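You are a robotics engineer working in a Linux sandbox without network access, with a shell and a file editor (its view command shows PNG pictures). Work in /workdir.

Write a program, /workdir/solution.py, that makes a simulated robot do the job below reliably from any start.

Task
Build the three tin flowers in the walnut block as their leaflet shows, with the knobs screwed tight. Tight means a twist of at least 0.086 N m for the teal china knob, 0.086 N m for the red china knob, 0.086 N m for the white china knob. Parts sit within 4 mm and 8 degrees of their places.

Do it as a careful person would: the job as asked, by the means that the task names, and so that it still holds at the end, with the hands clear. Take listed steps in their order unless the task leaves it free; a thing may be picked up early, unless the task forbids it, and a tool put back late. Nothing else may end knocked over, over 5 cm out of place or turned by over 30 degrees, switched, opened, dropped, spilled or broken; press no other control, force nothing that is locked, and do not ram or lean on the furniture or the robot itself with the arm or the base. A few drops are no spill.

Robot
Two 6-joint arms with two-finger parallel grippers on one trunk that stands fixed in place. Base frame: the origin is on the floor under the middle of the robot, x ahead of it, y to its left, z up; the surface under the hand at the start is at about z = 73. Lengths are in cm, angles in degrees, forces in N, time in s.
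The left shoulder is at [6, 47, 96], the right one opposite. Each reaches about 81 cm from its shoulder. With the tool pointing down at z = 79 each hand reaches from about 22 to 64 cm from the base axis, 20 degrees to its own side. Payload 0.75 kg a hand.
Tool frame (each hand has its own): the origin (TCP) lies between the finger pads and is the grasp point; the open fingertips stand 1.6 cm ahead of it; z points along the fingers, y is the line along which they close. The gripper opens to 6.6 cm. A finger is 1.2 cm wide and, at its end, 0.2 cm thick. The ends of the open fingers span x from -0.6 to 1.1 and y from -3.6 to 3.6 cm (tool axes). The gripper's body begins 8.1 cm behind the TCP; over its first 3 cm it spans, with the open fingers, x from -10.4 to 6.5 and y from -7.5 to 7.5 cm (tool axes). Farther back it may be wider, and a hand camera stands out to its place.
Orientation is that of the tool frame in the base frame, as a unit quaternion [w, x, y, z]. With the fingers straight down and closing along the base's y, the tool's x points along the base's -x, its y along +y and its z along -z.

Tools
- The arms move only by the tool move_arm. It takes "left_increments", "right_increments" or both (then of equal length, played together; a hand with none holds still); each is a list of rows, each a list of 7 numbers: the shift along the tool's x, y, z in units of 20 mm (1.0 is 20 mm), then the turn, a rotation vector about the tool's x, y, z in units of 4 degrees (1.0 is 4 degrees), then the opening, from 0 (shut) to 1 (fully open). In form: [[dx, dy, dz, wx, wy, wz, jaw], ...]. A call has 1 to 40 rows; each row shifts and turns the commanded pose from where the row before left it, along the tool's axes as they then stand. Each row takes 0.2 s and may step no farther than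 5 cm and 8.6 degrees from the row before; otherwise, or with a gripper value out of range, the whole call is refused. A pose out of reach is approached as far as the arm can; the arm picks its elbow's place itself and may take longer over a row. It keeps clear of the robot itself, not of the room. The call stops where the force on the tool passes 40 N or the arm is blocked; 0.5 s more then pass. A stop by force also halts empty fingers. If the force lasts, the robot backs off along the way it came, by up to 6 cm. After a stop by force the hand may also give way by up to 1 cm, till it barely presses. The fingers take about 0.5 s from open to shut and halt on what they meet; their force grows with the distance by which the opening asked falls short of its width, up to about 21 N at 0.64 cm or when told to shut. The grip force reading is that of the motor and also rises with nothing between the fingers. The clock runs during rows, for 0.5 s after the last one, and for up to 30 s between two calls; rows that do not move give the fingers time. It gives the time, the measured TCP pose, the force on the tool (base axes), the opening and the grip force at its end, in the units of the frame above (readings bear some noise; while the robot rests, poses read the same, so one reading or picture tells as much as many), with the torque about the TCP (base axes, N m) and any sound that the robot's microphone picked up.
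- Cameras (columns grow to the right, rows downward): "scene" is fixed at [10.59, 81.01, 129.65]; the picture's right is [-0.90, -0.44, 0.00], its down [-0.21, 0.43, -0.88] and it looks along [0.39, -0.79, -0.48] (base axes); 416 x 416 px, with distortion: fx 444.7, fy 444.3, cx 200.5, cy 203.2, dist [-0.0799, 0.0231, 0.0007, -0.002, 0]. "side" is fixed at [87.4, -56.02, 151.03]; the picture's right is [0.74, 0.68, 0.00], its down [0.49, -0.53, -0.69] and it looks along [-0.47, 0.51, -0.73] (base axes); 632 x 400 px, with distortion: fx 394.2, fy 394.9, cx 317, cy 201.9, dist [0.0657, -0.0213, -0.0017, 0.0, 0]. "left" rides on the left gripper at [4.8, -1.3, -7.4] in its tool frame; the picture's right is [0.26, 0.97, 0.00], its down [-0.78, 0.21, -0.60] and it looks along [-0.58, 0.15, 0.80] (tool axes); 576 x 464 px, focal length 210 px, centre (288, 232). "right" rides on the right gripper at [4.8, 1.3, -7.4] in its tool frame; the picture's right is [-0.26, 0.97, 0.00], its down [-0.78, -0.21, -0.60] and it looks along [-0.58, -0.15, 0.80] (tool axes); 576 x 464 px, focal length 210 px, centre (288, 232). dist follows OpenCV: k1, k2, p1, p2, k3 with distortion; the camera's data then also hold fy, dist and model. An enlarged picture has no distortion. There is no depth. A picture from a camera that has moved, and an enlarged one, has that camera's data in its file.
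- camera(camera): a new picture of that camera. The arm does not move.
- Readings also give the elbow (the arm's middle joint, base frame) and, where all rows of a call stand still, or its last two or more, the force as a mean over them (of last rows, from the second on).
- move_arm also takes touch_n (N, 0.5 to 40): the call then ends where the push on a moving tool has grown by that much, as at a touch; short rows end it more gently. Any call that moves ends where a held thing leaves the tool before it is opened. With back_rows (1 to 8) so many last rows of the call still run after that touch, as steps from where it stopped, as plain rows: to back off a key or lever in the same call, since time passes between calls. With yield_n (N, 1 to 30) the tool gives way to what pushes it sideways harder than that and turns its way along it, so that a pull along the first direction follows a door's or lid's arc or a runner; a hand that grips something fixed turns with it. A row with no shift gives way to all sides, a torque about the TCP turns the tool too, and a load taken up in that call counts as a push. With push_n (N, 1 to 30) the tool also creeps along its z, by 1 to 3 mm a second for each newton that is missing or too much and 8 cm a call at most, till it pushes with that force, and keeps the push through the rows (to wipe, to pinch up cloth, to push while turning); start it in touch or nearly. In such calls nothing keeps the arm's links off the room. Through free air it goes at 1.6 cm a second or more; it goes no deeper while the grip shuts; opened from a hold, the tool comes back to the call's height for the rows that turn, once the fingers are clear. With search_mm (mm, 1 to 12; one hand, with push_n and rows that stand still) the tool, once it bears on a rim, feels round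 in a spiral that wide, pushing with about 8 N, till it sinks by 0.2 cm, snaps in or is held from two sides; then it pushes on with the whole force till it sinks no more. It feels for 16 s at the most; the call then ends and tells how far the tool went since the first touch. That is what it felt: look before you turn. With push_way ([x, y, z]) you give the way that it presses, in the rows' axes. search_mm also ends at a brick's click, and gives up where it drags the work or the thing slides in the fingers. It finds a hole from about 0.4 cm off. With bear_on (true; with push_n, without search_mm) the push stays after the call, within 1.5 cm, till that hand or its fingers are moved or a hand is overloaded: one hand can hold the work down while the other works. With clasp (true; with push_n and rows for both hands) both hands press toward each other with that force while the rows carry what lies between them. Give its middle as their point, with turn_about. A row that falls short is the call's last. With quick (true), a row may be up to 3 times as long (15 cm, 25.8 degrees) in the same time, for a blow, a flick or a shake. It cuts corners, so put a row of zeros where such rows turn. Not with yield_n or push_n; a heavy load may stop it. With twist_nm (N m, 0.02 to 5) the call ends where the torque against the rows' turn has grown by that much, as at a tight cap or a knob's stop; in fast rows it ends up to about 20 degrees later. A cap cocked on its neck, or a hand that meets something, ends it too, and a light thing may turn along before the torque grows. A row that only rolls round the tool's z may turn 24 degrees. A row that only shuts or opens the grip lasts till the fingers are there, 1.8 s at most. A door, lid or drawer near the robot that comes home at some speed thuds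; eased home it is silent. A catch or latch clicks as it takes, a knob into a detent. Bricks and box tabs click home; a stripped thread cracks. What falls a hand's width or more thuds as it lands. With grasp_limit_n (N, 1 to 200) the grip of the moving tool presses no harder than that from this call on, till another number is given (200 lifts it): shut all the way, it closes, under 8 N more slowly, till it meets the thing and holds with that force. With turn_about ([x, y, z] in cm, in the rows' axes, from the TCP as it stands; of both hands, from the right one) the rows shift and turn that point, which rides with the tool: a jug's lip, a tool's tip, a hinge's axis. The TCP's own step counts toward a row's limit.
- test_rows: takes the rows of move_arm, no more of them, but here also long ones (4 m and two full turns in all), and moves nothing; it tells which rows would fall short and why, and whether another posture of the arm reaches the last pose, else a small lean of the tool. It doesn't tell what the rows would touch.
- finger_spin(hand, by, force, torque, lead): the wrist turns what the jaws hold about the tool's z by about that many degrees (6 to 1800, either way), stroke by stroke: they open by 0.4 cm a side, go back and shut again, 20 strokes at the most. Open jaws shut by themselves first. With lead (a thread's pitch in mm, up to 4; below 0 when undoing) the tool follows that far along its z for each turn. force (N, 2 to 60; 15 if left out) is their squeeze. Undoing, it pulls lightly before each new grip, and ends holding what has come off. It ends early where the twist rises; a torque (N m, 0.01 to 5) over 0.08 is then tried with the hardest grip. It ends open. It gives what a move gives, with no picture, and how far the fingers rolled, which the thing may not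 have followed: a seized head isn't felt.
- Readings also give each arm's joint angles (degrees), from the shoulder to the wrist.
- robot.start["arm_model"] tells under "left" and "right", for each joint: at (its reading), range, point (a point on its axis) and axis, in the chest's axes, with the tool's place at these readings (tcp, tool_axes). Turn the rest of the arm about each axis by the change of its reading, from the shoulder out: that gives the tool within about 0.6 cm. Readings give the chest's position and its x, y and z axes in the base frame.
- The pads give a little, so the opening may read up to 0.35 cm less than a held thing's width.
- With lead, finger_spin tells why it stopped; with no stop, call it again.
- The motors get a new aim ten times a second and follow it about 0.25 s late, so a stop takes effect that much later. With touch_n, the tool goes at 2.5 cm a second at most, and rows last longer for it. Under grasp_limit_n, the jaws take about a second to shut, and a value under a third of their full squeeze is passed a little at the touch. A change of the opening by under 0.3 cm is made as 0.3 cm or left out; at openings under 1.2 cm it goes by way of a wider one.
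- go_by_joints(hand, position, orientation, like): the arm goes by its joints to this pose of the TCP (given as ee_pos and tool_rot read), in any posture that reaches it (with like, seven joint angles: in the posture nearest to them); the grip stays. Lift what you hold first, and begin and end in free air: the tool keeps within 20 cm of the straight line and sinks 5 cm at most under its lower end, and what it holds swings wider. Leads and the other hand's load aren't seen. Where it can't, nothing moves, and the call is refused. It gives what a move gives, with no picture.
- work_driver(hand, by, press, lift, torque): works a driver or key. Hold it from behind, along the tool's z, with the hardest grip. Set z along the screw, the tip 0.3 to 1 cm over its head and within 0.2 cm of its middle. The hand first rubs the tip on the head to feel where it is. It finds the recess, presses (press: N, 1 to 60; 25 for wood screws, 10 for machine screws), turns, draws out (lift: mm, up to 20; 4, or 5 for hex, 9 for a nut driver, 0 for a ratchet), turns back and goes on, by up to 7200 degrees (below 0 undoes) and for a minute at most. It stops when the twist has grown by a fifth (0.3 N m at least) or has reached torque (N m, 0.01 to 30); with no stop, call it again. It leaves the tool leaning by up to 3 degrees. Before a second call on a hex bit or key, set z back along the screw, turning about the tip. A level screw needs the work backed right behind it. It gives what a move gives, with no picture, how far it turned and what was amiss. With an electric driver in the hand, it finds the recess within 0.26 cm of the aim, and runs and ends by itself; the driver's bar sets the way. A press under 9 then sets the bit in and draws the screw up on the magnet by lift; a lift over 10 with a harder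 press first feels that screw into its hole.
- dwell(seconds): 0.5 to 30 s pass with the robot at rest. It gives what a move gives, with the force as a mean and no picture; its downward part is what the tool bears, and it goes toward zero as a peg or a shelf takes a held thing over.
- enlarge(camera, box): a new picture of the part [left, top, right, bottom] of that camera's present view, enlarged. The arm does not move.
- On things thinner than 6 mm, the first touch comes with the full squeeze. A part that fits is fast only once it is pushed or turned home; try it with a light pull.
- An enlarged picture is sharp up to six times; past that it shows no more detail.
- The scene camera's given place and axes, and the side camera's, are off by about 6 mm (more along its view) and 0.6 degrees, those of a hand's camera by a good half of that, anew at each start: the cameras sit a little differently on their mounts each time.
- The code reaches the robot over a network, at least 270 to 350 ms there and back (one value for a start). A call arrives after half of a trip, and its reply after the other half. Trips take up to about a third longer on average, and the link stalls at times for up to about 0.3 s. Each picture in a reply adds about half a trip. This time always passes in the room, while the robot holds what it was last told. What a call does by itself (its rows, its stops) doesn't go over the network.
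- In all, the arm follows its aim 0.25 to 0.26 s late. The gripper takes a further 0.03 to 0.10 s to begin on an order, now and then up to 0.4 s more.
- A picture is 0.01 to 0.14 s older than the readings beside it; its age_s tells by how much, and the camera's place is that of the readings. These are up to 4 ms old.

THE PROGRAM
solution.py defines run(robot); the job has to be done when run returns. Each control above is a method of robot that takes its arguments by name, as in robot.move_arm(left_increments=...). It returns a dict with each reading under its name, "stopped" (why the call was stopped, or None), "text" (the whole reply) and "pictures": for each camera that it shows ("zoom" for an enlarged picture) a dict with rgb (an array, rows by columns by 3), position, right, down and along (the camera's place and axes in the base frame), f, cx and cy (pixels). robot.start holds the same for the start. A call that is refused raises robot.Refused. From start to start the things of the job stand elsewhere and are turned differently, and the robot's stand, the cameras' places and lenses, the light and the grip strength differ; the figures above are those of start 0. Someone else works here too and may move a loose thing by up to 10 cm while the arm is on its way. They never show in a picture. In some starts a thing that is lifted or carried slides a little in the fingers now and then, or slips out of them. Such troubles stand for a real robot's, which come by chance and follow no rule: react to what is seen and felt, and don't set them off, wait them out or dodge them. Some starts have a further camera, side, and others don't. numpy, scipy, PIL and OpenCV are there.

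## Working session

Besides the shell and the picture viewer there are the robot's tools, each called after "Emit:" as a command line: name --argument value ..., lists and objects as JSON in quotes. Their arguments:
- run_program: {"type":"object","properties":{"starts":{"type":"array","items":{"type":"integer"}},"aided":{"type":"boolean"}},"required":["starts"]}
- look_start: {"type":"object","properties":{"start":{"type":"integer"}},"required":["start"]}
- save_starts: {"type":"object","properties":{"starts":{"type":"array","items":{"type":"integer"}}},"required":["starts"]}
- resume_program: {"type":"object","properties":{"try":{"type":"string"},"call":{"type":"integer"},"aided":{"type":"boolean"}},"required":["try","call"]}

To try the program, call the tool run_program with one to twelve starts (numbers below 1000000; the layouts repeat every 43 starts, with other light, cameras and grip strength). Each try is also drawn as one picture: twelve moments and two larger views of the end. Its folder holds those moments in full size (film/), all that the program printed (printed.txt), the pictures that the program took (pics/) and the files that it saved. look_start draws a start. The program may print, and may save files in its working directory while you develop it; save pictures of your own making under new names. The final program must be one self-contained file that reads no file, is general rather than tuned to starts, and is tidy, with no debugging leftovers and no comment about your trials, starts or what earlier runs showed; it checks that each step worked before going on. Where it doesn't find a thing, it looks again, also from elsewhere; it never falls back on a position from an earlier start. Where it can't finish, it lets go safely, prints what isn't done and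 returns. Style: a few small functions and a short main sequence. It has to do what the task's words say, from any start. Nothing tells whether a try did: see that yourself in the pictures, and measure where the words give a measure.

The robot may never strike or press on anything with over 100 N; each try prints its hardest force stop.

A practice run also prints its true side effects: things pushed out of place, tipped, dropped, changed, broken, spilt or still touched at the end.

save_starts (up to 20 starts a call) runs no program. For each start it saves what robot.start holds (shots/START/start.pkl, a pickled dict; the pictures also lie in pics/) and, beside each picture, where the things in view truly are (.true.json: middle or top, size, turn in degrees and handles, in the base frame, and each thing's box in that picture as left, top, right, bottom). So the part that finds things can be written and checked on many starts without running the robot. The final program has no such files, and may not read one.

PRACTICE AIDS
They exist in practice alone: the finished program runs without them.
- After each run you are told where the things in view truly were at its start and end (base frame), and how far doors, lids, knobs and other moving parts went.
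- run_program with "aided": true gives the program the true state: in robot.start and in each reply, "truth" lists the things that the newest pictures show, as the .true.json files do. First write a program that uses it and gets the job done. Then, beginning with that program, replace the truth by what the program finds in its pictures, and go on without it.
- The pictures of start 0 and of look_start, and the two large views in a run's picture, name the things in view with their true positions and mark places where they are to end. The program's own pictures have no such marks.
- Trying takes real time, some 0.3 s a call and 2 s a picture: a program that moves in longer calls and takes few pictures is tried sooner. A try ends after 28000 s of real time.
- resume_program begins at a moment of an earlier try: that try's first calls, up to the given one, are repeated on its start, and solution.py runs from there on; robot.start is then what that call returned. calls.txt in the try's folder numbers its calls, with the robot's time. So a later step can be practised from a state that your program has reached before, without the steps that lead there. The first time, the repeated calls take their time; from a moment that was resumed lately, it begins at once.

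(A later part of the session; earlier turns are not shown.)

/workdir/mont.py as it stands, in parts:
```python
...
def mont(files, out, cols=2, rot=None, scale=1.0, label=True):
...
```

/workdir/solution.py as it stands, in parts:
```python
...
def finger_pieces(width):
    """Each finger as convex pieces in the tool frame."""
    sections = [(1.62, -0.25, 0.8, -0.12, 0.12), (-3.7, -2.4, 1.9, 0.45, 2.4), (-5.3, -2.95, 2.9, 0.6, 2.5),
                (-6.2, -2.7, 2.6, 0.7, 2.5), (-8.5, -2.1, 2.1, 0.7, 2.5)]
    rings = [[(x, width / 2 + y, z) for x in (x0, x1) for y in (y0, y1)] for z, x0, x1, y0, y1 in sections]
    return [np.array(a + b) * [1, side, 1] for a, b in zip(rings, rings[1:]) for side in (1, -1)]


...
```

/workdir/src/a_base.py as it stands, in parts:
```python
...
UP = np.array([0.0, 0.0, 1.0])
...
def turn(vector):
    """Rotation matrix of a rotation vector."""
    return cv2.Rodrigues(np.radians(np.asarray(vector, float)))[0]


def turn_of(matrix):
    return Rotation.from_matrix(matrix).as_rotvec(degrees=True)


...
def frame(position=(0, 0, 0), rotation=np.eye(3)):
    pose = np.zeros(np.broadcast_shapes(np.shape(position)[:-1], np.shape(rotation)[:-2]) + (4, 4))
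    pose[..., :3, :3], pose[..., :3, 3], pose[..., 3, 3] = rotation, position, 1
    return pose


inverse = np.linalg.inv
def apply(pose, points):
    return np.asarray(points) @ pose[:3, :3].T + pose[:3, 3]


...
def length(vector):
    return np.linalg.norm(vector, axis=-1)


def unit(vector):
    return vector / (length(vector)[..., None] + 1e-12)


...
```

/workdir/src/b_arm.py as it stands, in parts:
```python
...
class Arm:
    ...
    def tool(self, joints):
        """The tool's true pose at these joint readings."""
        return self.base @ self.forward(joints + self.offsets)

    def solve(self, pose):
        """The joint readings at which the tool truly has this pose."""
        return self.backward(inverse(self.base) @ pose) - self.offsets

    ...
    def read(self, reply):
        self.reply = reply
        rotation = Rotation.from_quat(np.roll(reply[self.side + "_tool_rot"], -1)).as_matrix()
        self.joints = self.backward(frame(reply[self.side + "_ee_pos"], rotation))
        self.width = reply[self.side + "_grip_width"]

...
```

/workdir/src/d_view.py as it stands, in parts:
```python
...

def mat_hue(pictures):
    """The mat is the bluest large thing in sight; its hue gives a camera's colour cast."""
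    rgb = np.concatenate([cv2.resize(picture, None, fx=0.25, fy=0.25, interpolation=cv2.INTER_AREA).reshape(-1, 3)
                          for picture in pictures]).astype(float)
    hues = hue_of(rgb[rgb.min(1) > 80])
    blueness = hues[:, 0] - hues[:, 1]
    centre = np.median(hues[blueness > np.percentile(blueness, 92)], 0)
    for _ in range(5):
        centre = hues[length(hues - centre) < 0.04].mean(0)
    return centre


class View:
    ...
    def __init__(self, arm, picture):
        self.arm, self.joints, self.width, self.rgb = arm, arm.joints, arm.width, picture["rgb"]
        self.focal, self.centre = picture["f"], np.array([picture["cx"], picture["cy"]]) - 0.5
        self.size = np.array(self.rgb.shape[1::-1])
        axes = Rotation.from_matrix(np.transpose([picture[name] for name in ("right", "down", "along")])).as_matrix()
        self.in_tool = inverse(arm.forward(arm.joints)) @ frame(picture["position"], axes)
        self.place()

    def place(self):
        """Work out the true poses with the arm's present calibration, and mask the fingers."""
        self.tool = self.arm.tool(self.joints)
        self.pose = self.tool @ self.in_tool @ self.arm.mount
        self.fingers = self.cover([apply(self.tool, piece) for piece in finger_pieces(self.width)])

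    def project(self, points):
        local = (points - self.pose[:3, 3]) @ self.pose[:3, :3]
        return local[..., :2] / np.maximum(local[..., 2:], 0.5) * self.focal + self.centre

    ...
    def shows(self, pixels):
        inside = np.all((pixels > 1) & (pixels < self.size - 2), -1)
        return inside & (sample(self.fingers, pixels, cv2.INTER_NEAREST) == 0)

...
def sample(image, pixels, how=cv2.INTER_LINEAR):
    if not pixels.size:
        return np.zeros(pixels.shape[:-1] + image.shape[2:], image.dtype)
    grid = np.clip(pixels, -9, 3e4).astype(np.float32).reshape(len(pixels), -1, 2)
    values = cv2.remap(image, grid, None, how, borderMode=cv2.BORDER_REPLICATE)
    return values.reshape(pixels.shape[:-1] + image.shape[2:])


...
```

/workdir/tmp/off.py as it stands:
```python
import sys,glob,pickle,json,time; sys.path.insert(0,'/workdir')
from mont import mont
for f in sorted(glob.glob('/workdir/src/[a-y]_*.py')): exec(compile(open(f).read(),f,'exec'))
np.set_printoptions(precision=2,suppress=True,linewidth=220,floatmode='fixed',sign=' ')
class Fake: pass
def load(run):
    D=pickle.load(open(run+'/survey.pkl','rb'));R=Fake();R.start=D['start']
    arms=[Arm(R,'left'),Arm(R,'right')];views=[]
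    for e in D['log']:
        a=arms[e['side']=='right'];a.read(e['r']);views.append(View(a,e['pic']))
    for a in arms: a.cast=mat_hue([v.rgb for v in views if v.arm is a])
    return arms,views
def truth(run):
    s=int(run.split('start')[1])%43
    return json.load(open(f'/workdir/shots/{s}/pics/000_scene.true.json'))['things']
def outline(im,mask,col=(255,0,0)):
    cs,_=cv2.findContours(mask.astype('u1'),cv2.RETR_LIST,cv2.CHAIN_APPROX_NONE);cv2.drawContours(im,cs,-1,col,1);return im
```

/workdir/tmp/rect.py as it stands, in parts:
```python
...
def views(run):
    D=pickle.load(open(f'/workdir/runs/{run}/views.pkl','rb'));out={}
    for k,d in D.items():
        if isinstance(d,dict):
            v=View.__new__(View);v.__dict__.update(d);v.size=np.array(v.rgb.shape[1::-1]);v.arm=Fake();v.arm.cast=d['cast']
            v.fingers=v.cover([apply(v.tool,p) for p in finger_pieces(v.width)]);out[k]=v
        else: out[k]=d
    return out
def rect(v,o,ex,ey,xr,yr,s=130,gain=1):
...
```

View /workdir/tmp/a.png

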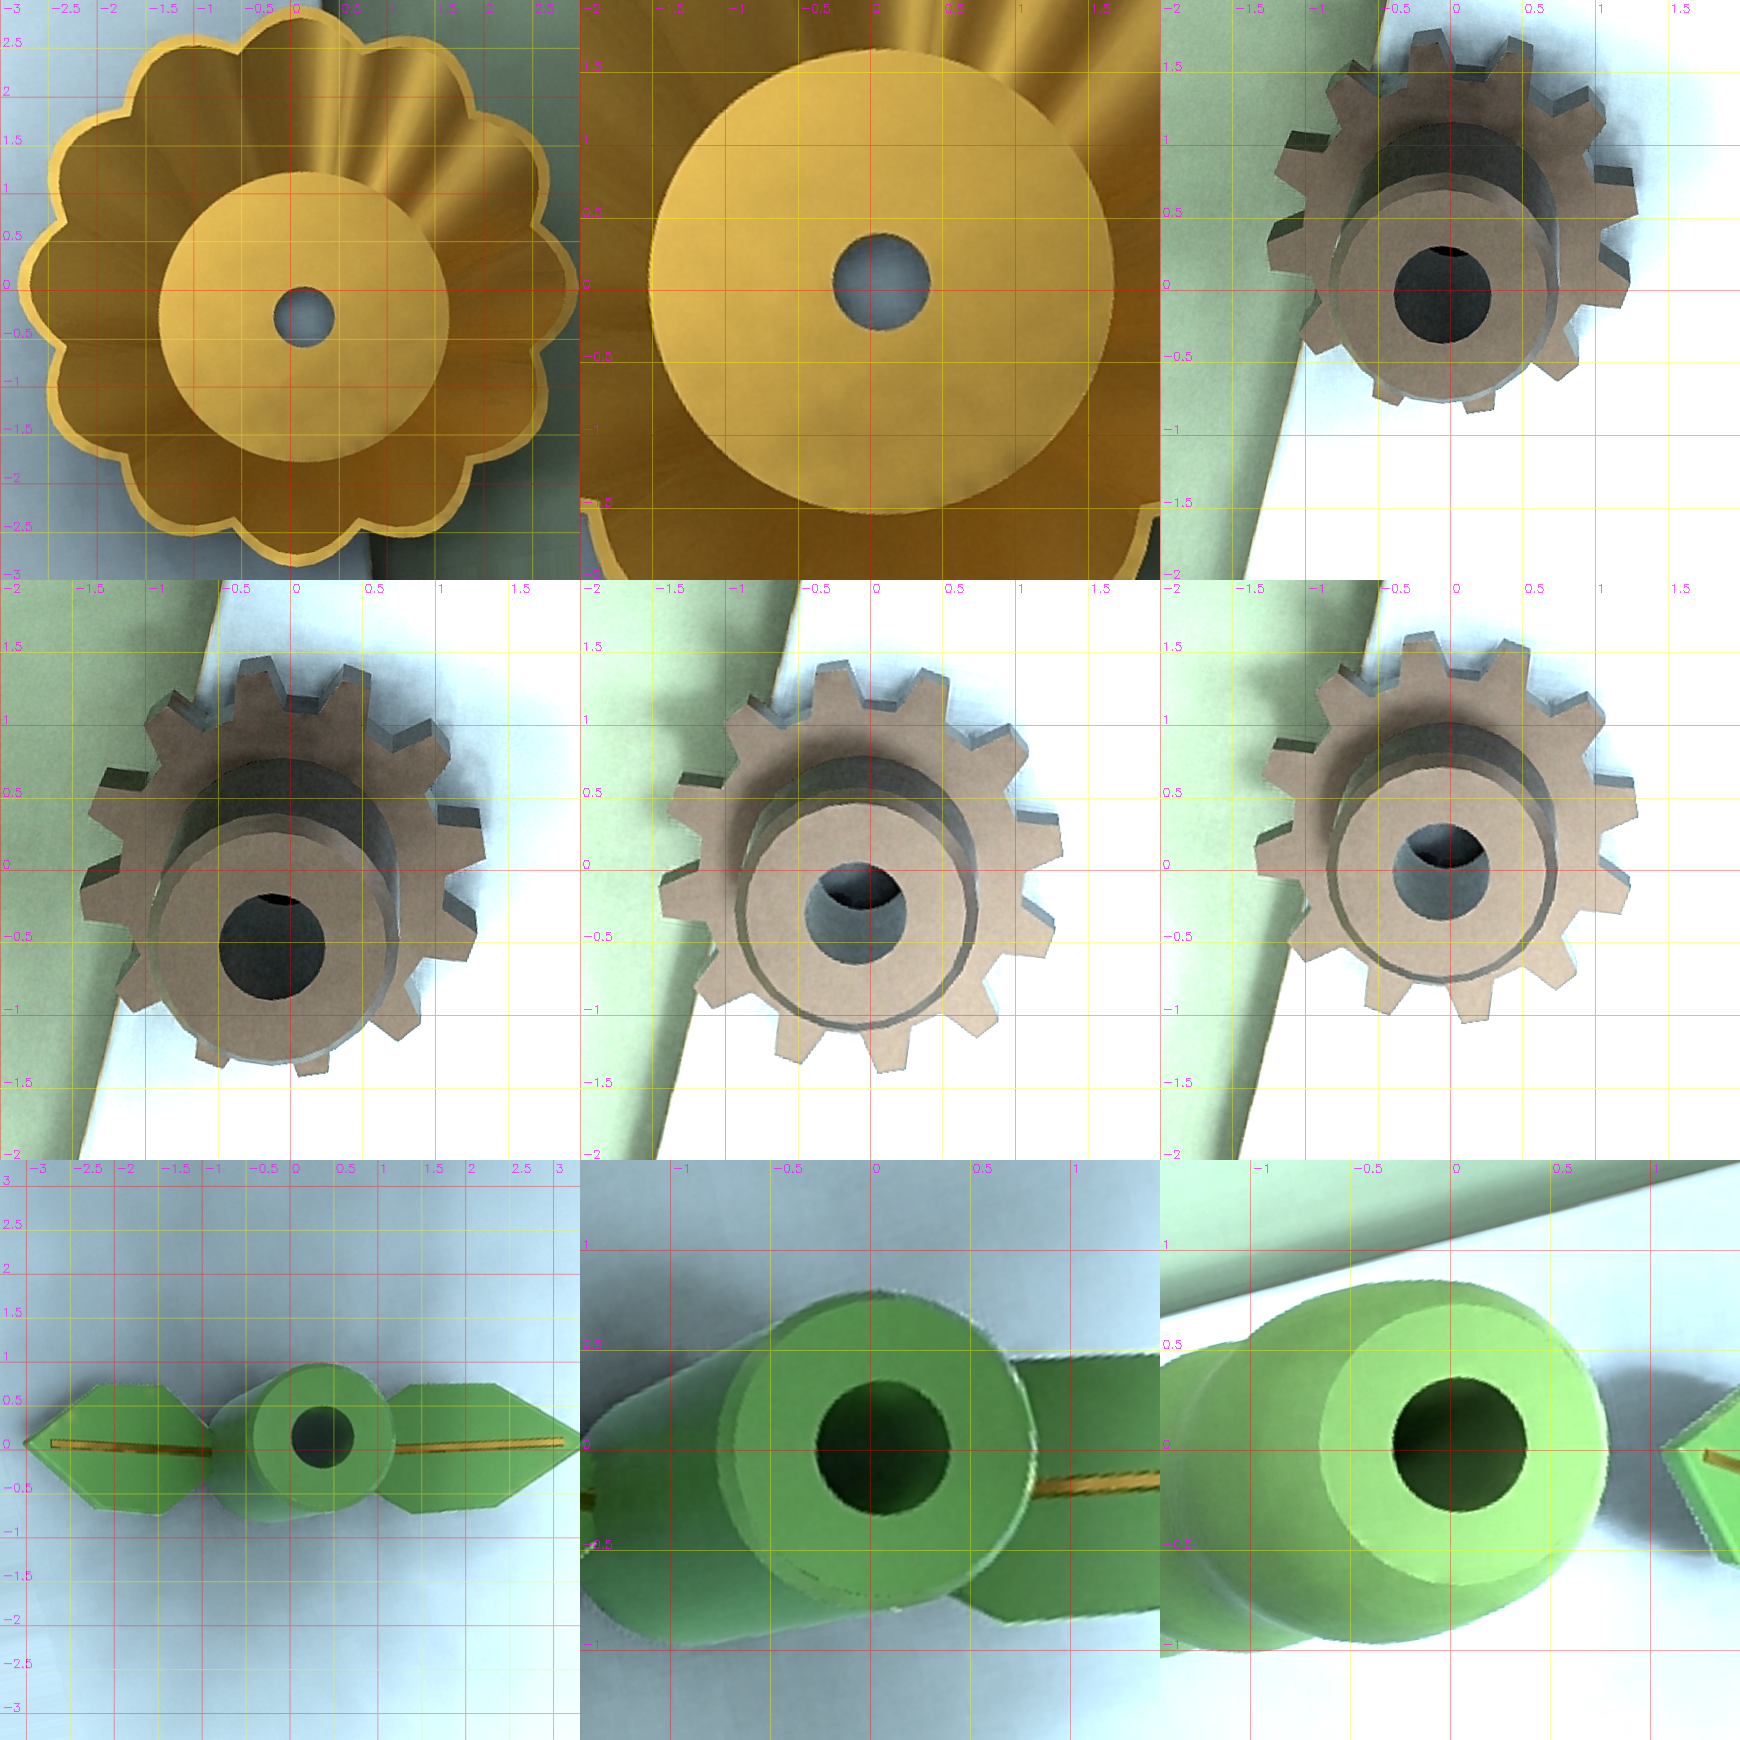

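View /workdir/tmp/b.png

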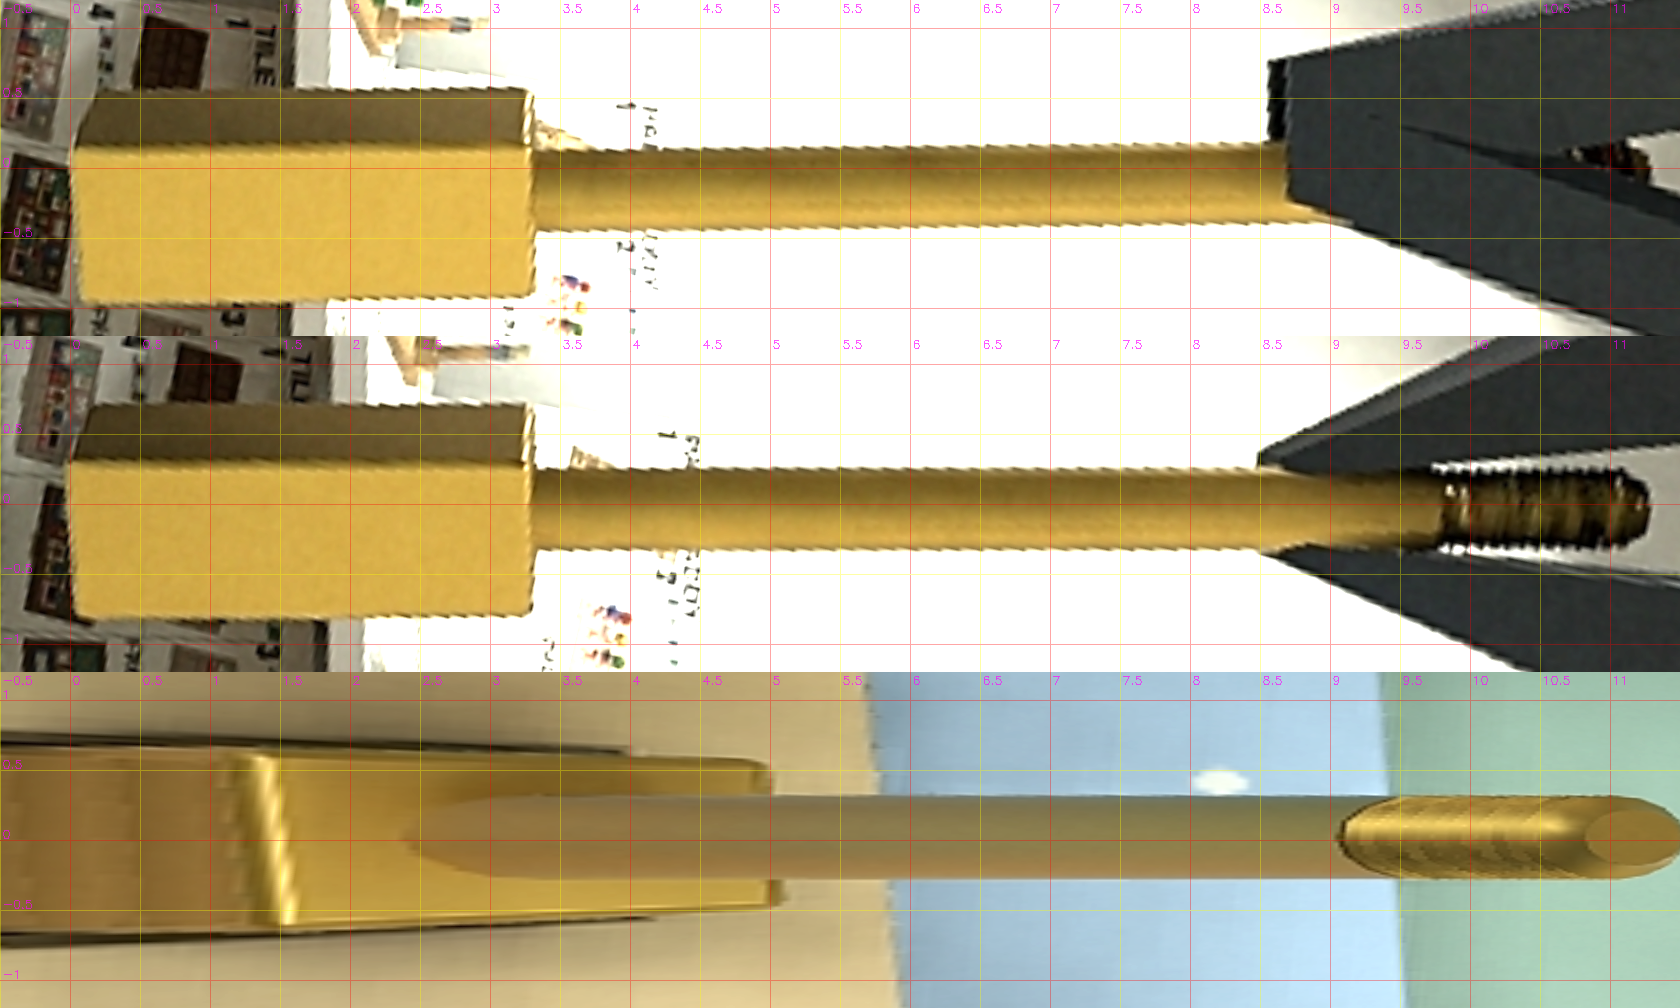

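```bash
cd /workdir
cat > src/c_shapes.py <<'E'


# ---------------------------------------------------------------- what the things look like

TABLE_Z, MAT_Z = 73.0, 74.2
MAT_SIDES = np.array([16.45, 37.0, 16.45, 37.0])  # from the mat's middle: ahead, left, back, right
TABLE_SIDES = np.array([60.6, 49.4, 21.4, 69.5])
TABLE_HUE = np.array([-0.205, -0.04])  # hues are counted from the mat's


def finger_pieces(width, margin=0.0):
    """Each finger as convex pieces in the tool frame."""
    sections = [(1.62 + margin, -0.25, 0.8, -0.12, 0.12), (-3.7, -2.4, 1.9, 0.45, 2.4), (-5.3, -2.95, 2.9, 0.6, 2.5),
                (-6.2, -2.7, 2.6, 0.7, 2.5), (-8.5, -2.1, 2.1, 0.7, 2.5)]
    rings = [[(x, width / 2 + y, z) for x in (x0 - margin, x1 + margin) for y in (y0 - margin, y1 + margin)]
             for z, x0, x1, y0, y1 in sections]
    return [np.array(a + b) * [1, side, 1] for a, b in zip(rings, rings[1:]) for side in (1, -1)]


def lathe(profile, angles=np.arange(0, 360, 15), waves=0.0):
    """Rings of a turned piece. A profile row holds radius, height and how deep the waves cut in."""
    radius, height, depth = np.array([(*row, 0)[:3] for row in profile], float).T[:, :, None]
    radius, angles = np.maximum(radius - depth * waves, 1e-3), np.radians(angles)
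    return np.stack([radius * np.cos(angles), radius * np.sin(angles), height + 0 * radius], -1)


def slab(profile, middle=(0, 0, 0)):
    """Rings of a piece with square corners. A profile row holds half length, half width and height."""
    return np.array([[(x, y, z), (-x, y, z), (-x, -y, z), (x, -y, z)] for x, y, z in profile]) + middle


def box(x, y, bottom, top, middle=(0, 0, 0)):
    return slab([(1e-3, 1e-3, bottom), (x, y, bottom), (x, y, top), (1e-3, 1e-3, top)], middle)


def share_out(sizes, each):
    """One sample for so much of the summed sizes: the item that it falls in, and how far along that."""
    ends = np.cumsum(sizes)
    marks = np.arange(each / 2, ends[-1], each)
    items = np.searchsorted(ends, marks)
    return items, ((ends[items] - marks) / sizes[items])[:, None]


class Shape:
    """A solid made of stacks of rings, with points along its edges and over its skin."""

    def __init__(self, *pieces, spacing=0.1, grain=0.3):
        faces, normals, edges = [], [], []
        for rings in pieces:
            ahead = np.roll(rings, -1, 1)
            normal = unit(np.cross(ahead[1:] - rings[:-1], rings[1:] - ahead[:-1]))
            faces.append(np.stack([rings[:-1], ahead[:-1], ahead[1:], rings[1:]], 2).reshape(-1, 4, 3))
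            normals.append(normal.reshape(-1, 3))
            edges += [np.stack(group, 2).reshape(-1, 4, 3) for group in (
                (rings[1:-1], ahead[1:-1], normal[:-1], normal[1:]),
                (rings[:-1], rings[1:], normal, np.roll(normal, 1, 1)))]
        self.faces, self.normals, edges = (np.concatenate(group) for group in (faces, normals, edges))
        items, shares = share_out(length(edges[:, 1] - edges[:, 0]), spacing)
        start, end, self.sides = edges[items, 0], edges[items, 1], edges[items, 2:]
        self.points, self.tangents = start + shares * (end - start), unit(end - start)
        self.sharp = np.sum(self.sides[:, 0] * self.sides[:, 1], 1) < 0.8
        a, b, c, d = np.swapaxes(self.faces, 0, 1)
        items, u = share_out(length(np.cross(c - a, d - b)) / 2, grain ** 2)
        v = np.arange(len(u))[:, None] * 0.618 % 1
        self.skin = (a[items] * u + b[items] * (1 - u)) * v + (d[items] * u + c[items] * (1 - u)) * (1 - v)
        self.height = self.faces[..., 2].max()
        self.middle = UP * self.height / 2

    def hides(self, eye, points):
        """Which of these points the solid hides from an eye."""
        depths = np.sum((self.faces[:, 0] - eye) * self.normals, 1)
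        corners, normals, rays = self.faces[depths < 0] - eye, self.normals[depths < 0], points - eye
        walls = np.cross(corners, np.roll(corners, -1, 1))
        hidden = (rays - 0.12 * unit(rays)) @ normals.T < depths[depths < 0]
        for wall in np.swapaxes(walls, 0, 1):
            hidden &= rays @ wall.T <= 0
        return hidden.any(1)

    def edges(self, eye):
        """Points on the outline and on the creases that an eye sees, and the directions of these lines."""
        facing = np.sum(self.sides * (eye - self.points)[:, None], 2) > 0
        seen = np.flatnonzero((facing[:, 0] != facing[:, 1]) | (facing[:, 0] & self.sharp))
        seen = seen[~self.hides(eye, self.points[seen])]
        return self.points[seen], self.tangents[seen]


def tube(profile, **waves):
    """A turned piece with a bore for the stem."""
    top = profile[-1][1]
    return lathe([(0.335, 0.1), (0.45, 0), *profile, (0.335, top), (0.335, 0.1)], **waves)


def make_sleeve():
    outline = np.array([(0.72, -0.25), (1.6, -0.75), (2.35, -0.68), (3.12, 0), (2.35, 0.68), (1.6, 0.75), (0.72, 0.25)])
    rings = [np.c_[(outline - [2, 0]) * size + [2, 0], np.full(7, side)]
             for size, side in ((1e-3, -1), (1, -1), (1, 1), (1e-3, 1))]
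    leaf = np.array(rings) @ [[1, 0, 0.52], [0, 1, 0], [-0.04, 0, 0.075]] + [0, 0, 0.06]
    return Shape(tube([(0.8, 0), (0.8, 2.13), (0.72, 2.2)]), leaf, leaf * [-1, -1, 1])


def make_spindle(height):
    beads = [(0.895 - 0.055 * np.cos(z * 2 * np.pi / 1.6), z) for z in np.linspace(0.4, height - 0.4, round(height / 0.4) - 1)]
    return Shape(tube([(0.7, 0), (0.82, 0.14), *beads, (0.82, height - 0.14), (0.7, height)]))


def make_tin():
    angles = np.arange(0, 360, 5)
    profile = [(1.65, 0), (2.83, 1.22, 0.3), (2.72, 1.33, 0.3), (1.6, 0.15)]
    return Shape(tube(profile, angles=angles, waves=1 - np.abs(np.cos(np.radians(angles * 6)))))


def make_pinion():
    angles = np.add.outer(np.arange(0, 360, 30), [-10, -4.3, 4.3, 10]).ravel()
    profile = [(1.38, 0, 0.28), (1.38, 0.3, 0.28), (0.8, 0.3), (0.8, 1.12), (0.72, 1.2)]
    return Shape(tube(profile, angles=angles, waves=np.tile([1, 0, 0, 1], 12)))


def make_knob():
    profile = [(0, 1.2), (0.335, 1.2), (0.335, 0.1), (0.45, 0), (0.7, 0), (0.7, 0.38), (1.18, 0.72), (1.27, 1.0),
               (1.27, 1.6), (1.05, 2.0), (0.4, 2.18), (0, 2.2)]
    return Shape(lathe(profile))


def make_stem(height):
    return Shape(box(0.59, 0.59, 0, 3.2), lathe([(0.295, 3.2), (0.295, height - 0.1), (0.2, height), (0, height)]))


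SLEEVE, TIN, PINION, KNOB = make_sleeve(), make_tin(), make_pinion(), make_knob()
SHORT_SPINDLE, LONG_SPINDLE = make_spindle(3.2), make_spindle(6.4)
SHORT_STEM, MIDDLE_STEM, TALL_STEM = make_stem(7.8), make_stem(11.05), make_stem(14.3)
E
python3 - <<'E'
s=open('src/d_view.py').read()
s=s.replace("finger_pieces(self.width)])","finger_pieces(self.width, 0.1)])")
open('src/d_view.py','w').write(s)
E
cat > src/f_fit.py <<'E'


# ---------------------------------------------------------------- fitting a shape to the edges in pictures

CHANCE = np.random.default_rng(0).standard_normal((500, 6)) * np.linspace(0, 1.6, 500)[:, None]


def edges_near(view, shape, pose, reach, others):
    """A shape's edge points, their cross directions, and how far along these, and how clearly, the picture has edges."""
    eye = view.pose[:3, 3]
    points, tangents = shape.edges(apply(inverse(pose), eye))
    points, tangents = apply(pose, points), tangents @ pose[:3, :3].T
    pixel = max((apply(pose, shape.middle) - eye) @ view.pose[:3, 2], 3) / view.focal
    across = np.cross(tangents, unit(points - eye))
    keep = np.flatnonzero(view.shows(view.project(points)) & (length(across) > 0.25))
    keep = keep[::int(max(len(keep) / 250, pixel * 15)) + 1]
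    for other, place in others:
        keep = keep[~other.hides(apply(inverse(place), eye), apply(inverse(place), points[keep]))]
    points, across = points[keep], unit(across[keep])
    steps = np.arange(-int(reach / pixel) - 6, int(reach / pixel) + 7)
    pixels = view.project(points)
    way = (view.project(points + across * pixel) - pixels)[:, None]
    lines, aside = pixels[:, None] + way * steps[:, None], way[..., ::-1] * [1, -1]
    left, middle, right = (sample(view.tones, lines + aside * side) for side in (-1.5, 0, 1.5))
    slope = length(np.gradient(left + middle + right, axis=1)) / 3
    before, after = np.roll(slope, 1, 1), np.roll(slope, -1, 1)
    clear = slope ** 2 / (slope ** 2 + length(right - left) ** 2 / 4 + 0.015 ** 2)
    clear *= (slope > before) & (slope >= after) & view.shows(lines) & (np.abs(steps) < steps[-1] - 1)
    places = (steps + 0.5 * (before - after) / np.minimum(before - 2 * slope + after, -1e-6)) * pixel
    best = np.argsort(np.abs(steps) * 0.3 / steps[-1] - clear, 1)[:, :6]
    return (points, across, np.take_along_axis(places, best, 1), np.take_along_axis(clear, best, 1),
            np.full(len(points), 0.02 + 0.7 * pixel))


def fit(shape, pose, views, spread, axes=None, others=()):
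    """Move a pose till the shape's edges lie on those in the views; gives it, and the share of edges that were found.

    Spread is how far off it may be: along, then about, the given axes (else those of the base, at its middle)."""
    axes, spread = frame(apply(pose, shape.middle)) if axes is None else axes, np.array(spread, float)
    total, fitted = np.zeros(6), pose
    reach = 2.5 * (spread[:3].max() + np.radians(spread[3:].max()) * shape.height / 2) + 0.1
    for scale in (1, 0.5, 0.2, 0, 0):
        points, across, places, clear, noise = (np.concatenate(group) for group in zip(
            *(edges_near(view, shape, fitted, max(reach * scale, 0.15), others) for view in views)))
        if len(points) < 12:
            return pose, 0.0
        turning = np.radians(np.cross(points - axes[:3, 3], across))
        slopes = np.hstack([across @ axes[:3, :3], turning @ axes[:3, :3]]) * spread
        blur = noise + 0.25 * scale * length(slopes)

        def agreement(changes, width):
            misses = (places - (changes @ slopes.T)[..., None]).astype(np.float32)
            return clear / (1 + (misses / width[:, None]) ** 2) ** 2

        trials = CHANCE * scale if scale else CHANCE[:1]
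        scores = agreement(trials, blur * 1.5).max(2).mean(1) - 0.002 * np.sum((trials + total) ** 2, 1)
        change = trials[scores.argmax()]
        for width in np.linspace(blur * 1.5, (blur + noise) * 0.75, 8):
            shares = agreement(change, width) ** 2
            weighted = slopes.T * shares.max(1) ** 0.5 / (2 * width) ** 2
            aims = np.sum(shares * places, 1) / (shares.sum(1) + 1e-9)
            change = np.linalg.solve(weighted @ slopes + np.eye(6), weighted @ aims - total)
        total += change
        fitted = axes @ frame(total[:3] * spread[:3], turn(total[3:] * spread[3:])) @ inverse(axes) @ pose
    return fitted, agreement(change, noise * 2).max(1).mean()
E
python3 - <<'E'
s=open('/workdir/src/d_view.py').read()
s=s.replace("""        self.size = np.array(self.rgb.shape[1::-1])
""","""        self.size = np.array(self.rgb.shape[1::-1])
        self.tones = tones_of(self.rgb)
""")
s=s.replace("""def mat_hue(""","""def tones_of(rgb):
    return cv2.GaussianBlur(np.log(rgb.astype(np.float32) + 25), (0, 0), 0.9)


def mat_hue(""")
open('/workdir/src/d_view.py','w').write(s)
s=open('/workdir/tmp/rect.py').read()
s=s.replace("finger_pieces(v.width)])","finger_pieces(v.width,.1)]);v.tones=tones_of(v.rgb)")
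s+='''
def draw(v,items,text='',gain=1.3):
    im=np.clip(v.rgb*gain,0,255).astype('u1');outline(im,v.fingers,(0,120,255))
    for shape,pose,col in items:
        p=v.project(apply(pose,shape.edges(apply(inverse(pose),v.pose[:3,3]))[0]))
        for x,y in p: cv2.circle(im,(int(round(x*16)),int(round(y*16))),20,col,-1,cv2.LINE_AA,4)
    cv2.putText(im,text,(5,20),0,.7,(255,255,0),2);return im
'''
open('/workdir/tmp/rect.py','w').write(s)
E
cd tmp && cat > t5.py <<'E'
from rect import *
V=views('011_start3');V.update(views('012_start3'))
S=dict(sleeve=SLEEVE,long=LONG_SPINDLE,tin=TIN,pinion=PINION,knob=KNOB,stem=MIDDLE_STEM)
ims=[];rng=np.random.default_rng(1)
for n,s in S.items():
    P=V[n+'_shut'].tool@V[n+'_rel']
    for k in ('far','near','held','back'):
        v=V[n+'_'+k]
        if k in('far','near'): P0=P;sp=[.4,.4,.02,.5,.5,8];ax=None
        else: P0=v.tool@V[n+'_rel'];sp=[.25,.08,.25,2,6,5];ax=v.tool@frame([.27,0,1])
        t=time.time();Q,q=fit(s,P0,[v],sp,ax);t=time.time()-t
        A=frame(apply(P0,s.middle)) if ax is None else ax
        errs=[]
        for i in range(12):
            d=rng.normal(size=6)*sp;Q2,q2=fit(s,A@frame(d[:3],turn(d[3:]))@inverse(A)@Q,[v],sp,ax);errs.append(length(Q2[:3,3]-Q[:3,3]))
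        D=inverse(P0)@Q
        print(n,k,'q %.2f t %.2f'%(q,t),D[:3,3],turn_of(D[:3,:3]),np.sort(errs))
        ims.append(draw(v,[(s,Q,(255,0,0))],f'{n} {k} {q:.2f}'))
mont(ims,'a.png',4,scale=.72)
E
python3 t5.py
```

```text
Traceback (most recent call last):
  File "/workdir/tmp/t5.py", line 1, in <module>
    from rect import *
  File "/workdir/tmp/rect.py", line 1, in <module>
    from off import *
  File "/workdir/tmp/off.py", line 3, in <module>
    for f in sorted(glob.glob('/workdir/src/[a-y]_*.py')): exec(compile(open(f).read(),f,'exec'))
                                                           ~~~~^^^^^^^^^^^^^^^^^^^^^^^^^^^^^^^^^^
  File "/workdir/src/c_shapes.py", line 128, in <module>
    SLEEVE, TIN, PINION, KNOB = make_sleeve(), make_tin(), make_pinion(), make_knob()
                                ~~~~~~~~~~~^^
  File "/workdir/src/c_shapes.py", line 98, in make_sleeve
    return Shape(tube([(0.8, 0), (0.8, 2.13), (0.72, 2.2)]), leaf, leaf * [-1, -1, 1])
                 ~~~~^^^^^^^^^^^^^^^^^^^^^^^^^^^^^^^^^^^^^^
  File "/workdir/src/c_shapes.py", line 90, in tube
    return lathe([(0.335, 0.1), (0.45, 0), *profile, (0.335, top), (0.335, 0.1)], **waves)
  File "/workdir/src/c_shapes.py", line 24, in lathe
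    return np.stack([radius * np.cos(angles), radius * np.sin(angles), height + 0 * radius], -1)
           ~~~~~~~~^^^^^^^^^^^^^^^^^^^^^^^^^^^^^^^^^^^^^^^^^^^^^^^^^^^^^^^^^^^^^^^^^^^^^^^^^^^^^
ValueError: all input arrays must have the same shape
```

View /workdir/tmp/a.png

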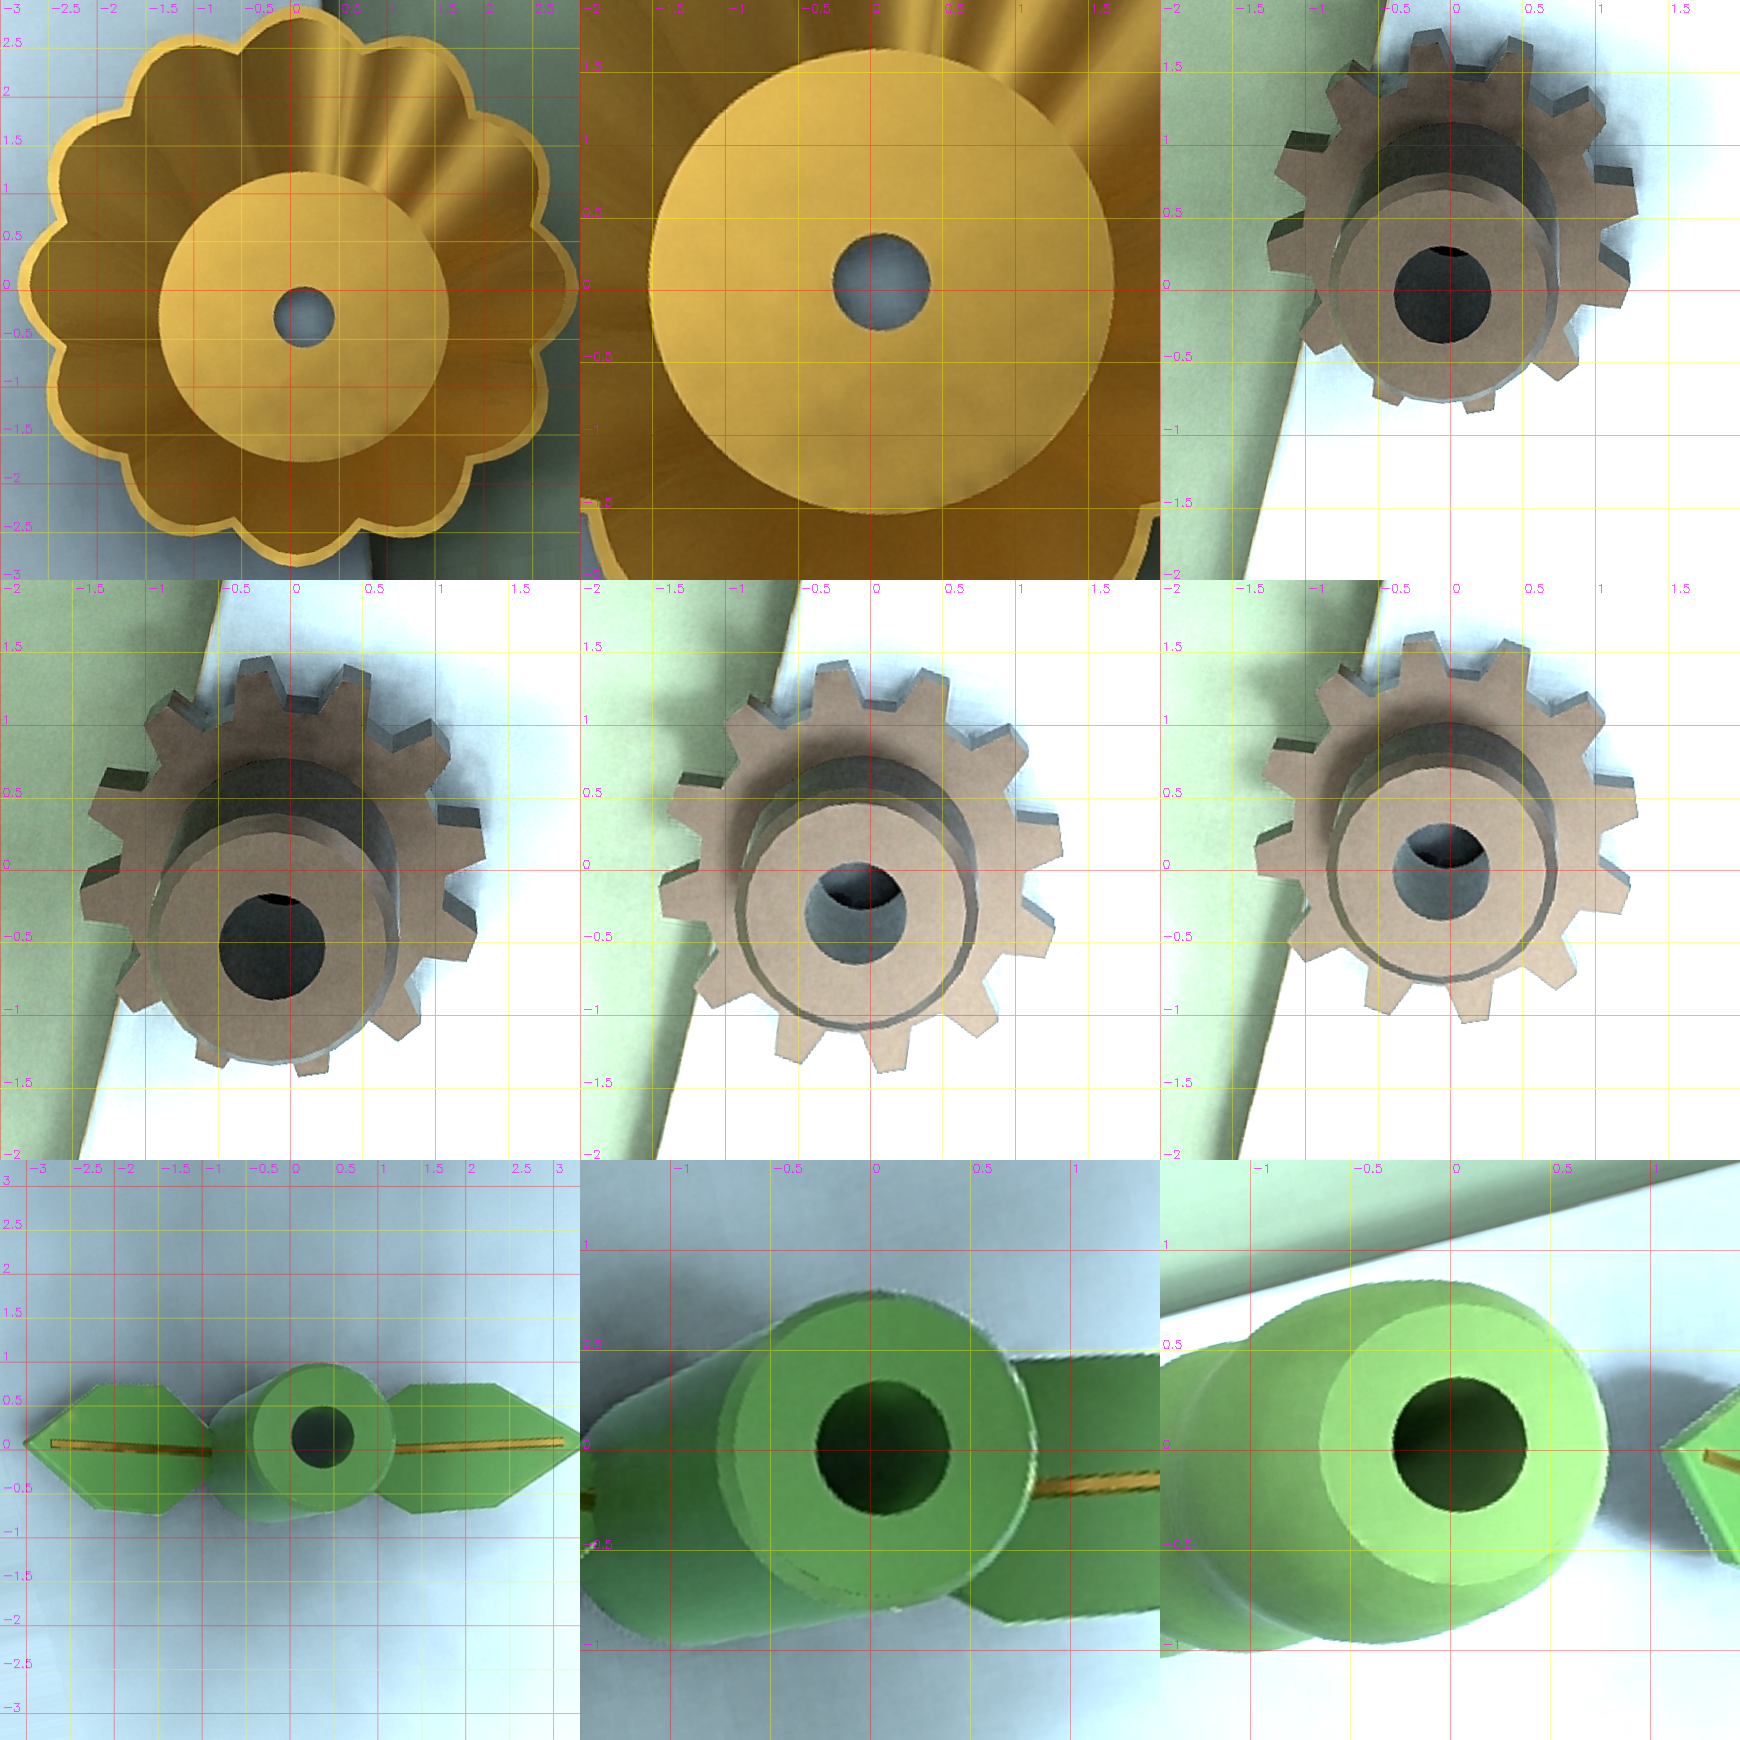

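```bash
cd /workdir && sed -i 's/    return np.stack(\[radius \* np.cos(angles), radius \* np.sin(angles), height + 0 \* radius\], -1)/    return np.stack(np.broadcast_arrays(radius * np.cos(angles), radius * np.sin(angles), height), -1)/' src/c_shapes.py && cd tmp && rm a.png && python3 t5.py
```

```text
sleeve far q 0.73 t 0.05 [ 0.02  0.03 -0.00] [ 0.02  0.04  0.22] [ 0.00  0.01  0.01  0.01  0.02  0.02  0.02  0.02  0.02  0.03  0.04  1.99]
sleeve near q 0.74 t 0.05 [ 0.06  0.01 -0.00] [ 0.03  0.03  0.25] [ 0.01  0.01  0.02  0.02  0.02  0.02  0.02  0.02  0.03  0.03  0.04  0.06]
sleeve held q 0.78 t 0.05 [ 0.08  0.01 -0.07] [-0.20  0.14  0.11] [ 0.01  0.01  0.02  0.02  0.04  0.04  0.05  0.05  0.09  0.18  0.20  0.21]
sleeve back q 0.76 t 0.05 [ 0.08 -0.02 -0.08] [-0.12  0.34  0.15] [ 0.01  0.01  0.01  0.02  0.02  0.02  0.03  0.03  0.04  0.04  0.09  0.21]
long far q 0.81 t 0.05 [-0.03  0.01  0.00] [-0.06  0.20 -1.04] [ 0.01  0.01  0.02  0.02  0.02  0.02  0.02  0.02  0.03  0.03  0.05  0.08]
long near q 0.80 t 0.07 [ 0.02  0.02  0.01] [-0.06  0.22 -0.00] [ 0.01  0.01  0.01  0.02  0.02  0.02  0.03  0.03  0.03  0.04  0.05  0.08]
long held q 0.85 t 0.04 [-0.05  0.01  0.11] [-0.50  0.12  1.43] [ 0.01  0.01  0.02  0.04  0.06  0.06  0.06  0.07  0.10  0.37  1.40  1.42]
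long back q 0.86 t 0.04 [-0.06 -0.01  0.11] [-0.62  0.14  0.89] [ 0.02  0.02  0.03  0.04  0.04  0.05  0.11  0.22  0.48  0.60  0.63  0.70]
tin far q 0.66 t 0.05 [ 0.07  0.06  0.00] [ 0.08  0.02  1.74] [ 0.00  0.01  0.01  0.01  0.02  0.02  0.02  0.04  0.04  0.04  0.04  0.06]
tin near q 0.70 t 0.05 [ 0.07  0.11 -0.00] [-0.12  0.00 -0.17] [ 0.01  0.02  0.02  0.03  0.03  0.03  0.03  0.04  0.04  0.04  1.26  1.96]
tin held q 0.77 t 0.05 [-0.06  0.02  0.05] [ 1.50  1.29 -0.11] [ 0.01  0.01  0.03  0.03  0.04  0.04  0.04  0.05  0.07  0.07  0.08  0.12]
tin back q 0.78 t 0.05 [-0.04  0.01  0.06] [ 1.33  0.93  0.08] [ 0.01  0.01  0.01  0.02  0.02  0.03  0.06  0.06  0.07  0.08  0.13  0.16]
pinion far q 0.83 t 0.05 [-0.06 -0.01  0.00] [ 0.00 -0.01  8.65] [ 0.01  0.01  0.01  0.01  0.01  0.01  0.01  0.02  0.02  0.02  0.02  0.02]
pinion near q 0.75 t 0.06 [-0.05 -0.02  0.00] [ 0.01 -0.01  8.56] [ 0.01  0.01  0.01  0.01  0.02  0.02  0.03  0.03  0.04  0.05  0.85  1.01]
pinion held q 0.82 t 0.04 [ 0.17 -0.04 -0.01] [ 0.30 -0.20  1.35] [ 0.03  0.03  0.04  0.04  0.05  0.06  0.08  0.09  0.11  0.12  0.15  0.18]
pinion back q 0.19 t 0.05 [-0.07  0.18  0.02] [ 1.33  0.60  4.85] [ 0.09  0.11  0.18  0.22  0.25  0.27  0.35  0.37  0.38  0.40  0.41  0.49]
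knob far q 0.55 t 0.05 [ 0.05 -0.05  0.00] [ 0.02  0.00 -1.12] [ 0.01  0.01  0.01  0.02  0.02  0.02  0.03  0.03  0.03  0.03  0.06  1.04]
knob near q 0.61 t 0.05 [ 0.03 -0.04  0.00] [-0.00 -0.03 -0.45] [ 0.01  0.02  0.03  0.03  0.03  0.04  0.04  0.04  0.04  0.04  0.05  0.06]
knob held q 0.61 t 0.03 [ 0.06  0.07 -0.07] [-0.26  1.73  1.43] [ 0.06  0.08  0.10  0.12  0.13  0.15  0.16  0.18  0.19  0.19  0.24  0.40]
knob back q 0.53 t 0.03 [ 0.08  0.10 -0.09] [-0.22  3.00  1.67] [ 0.16  0.17  0.19  0.20  0.20  0.20  0.23  0.26  0.42  0.42  0.44  0.48]
stem far q 0.86 t 0.06 [-0.01  0.00  0.00] [-0.10  0.04 -0.37] [ 0.02  0.06  0.07  0.08  0.16  0.20  0.25  0.30  0.38  0.39  0.41  0.99]
stem near q 0.88 t 0.04 [-0.03  0.06  0.00] [-0.05  0.04  0.12] [ 0.02  0.04  0.04  0.04  0.06  0.06  0.06  0.06  0.09  0.29  0.41  0.42]
stem held q 0.89 t 0.05 [ 0.05  0.17  0.04] [ 1.06 -0.11 -0.15] [ 0.01  0.03  0.05  0.08  0.11  0.13  0.16  0.19  0.26  0.52  0.68  2.41]
stem back q 0.87 t 0.05 [ 0.05  0.14  0.08] [ 0.97 -0.27 -0.49] [ 0.01  0.13  0.14  0.14  0.14  0.14  0.16  0.16  0.17  1.09  1.32  2.89]
```

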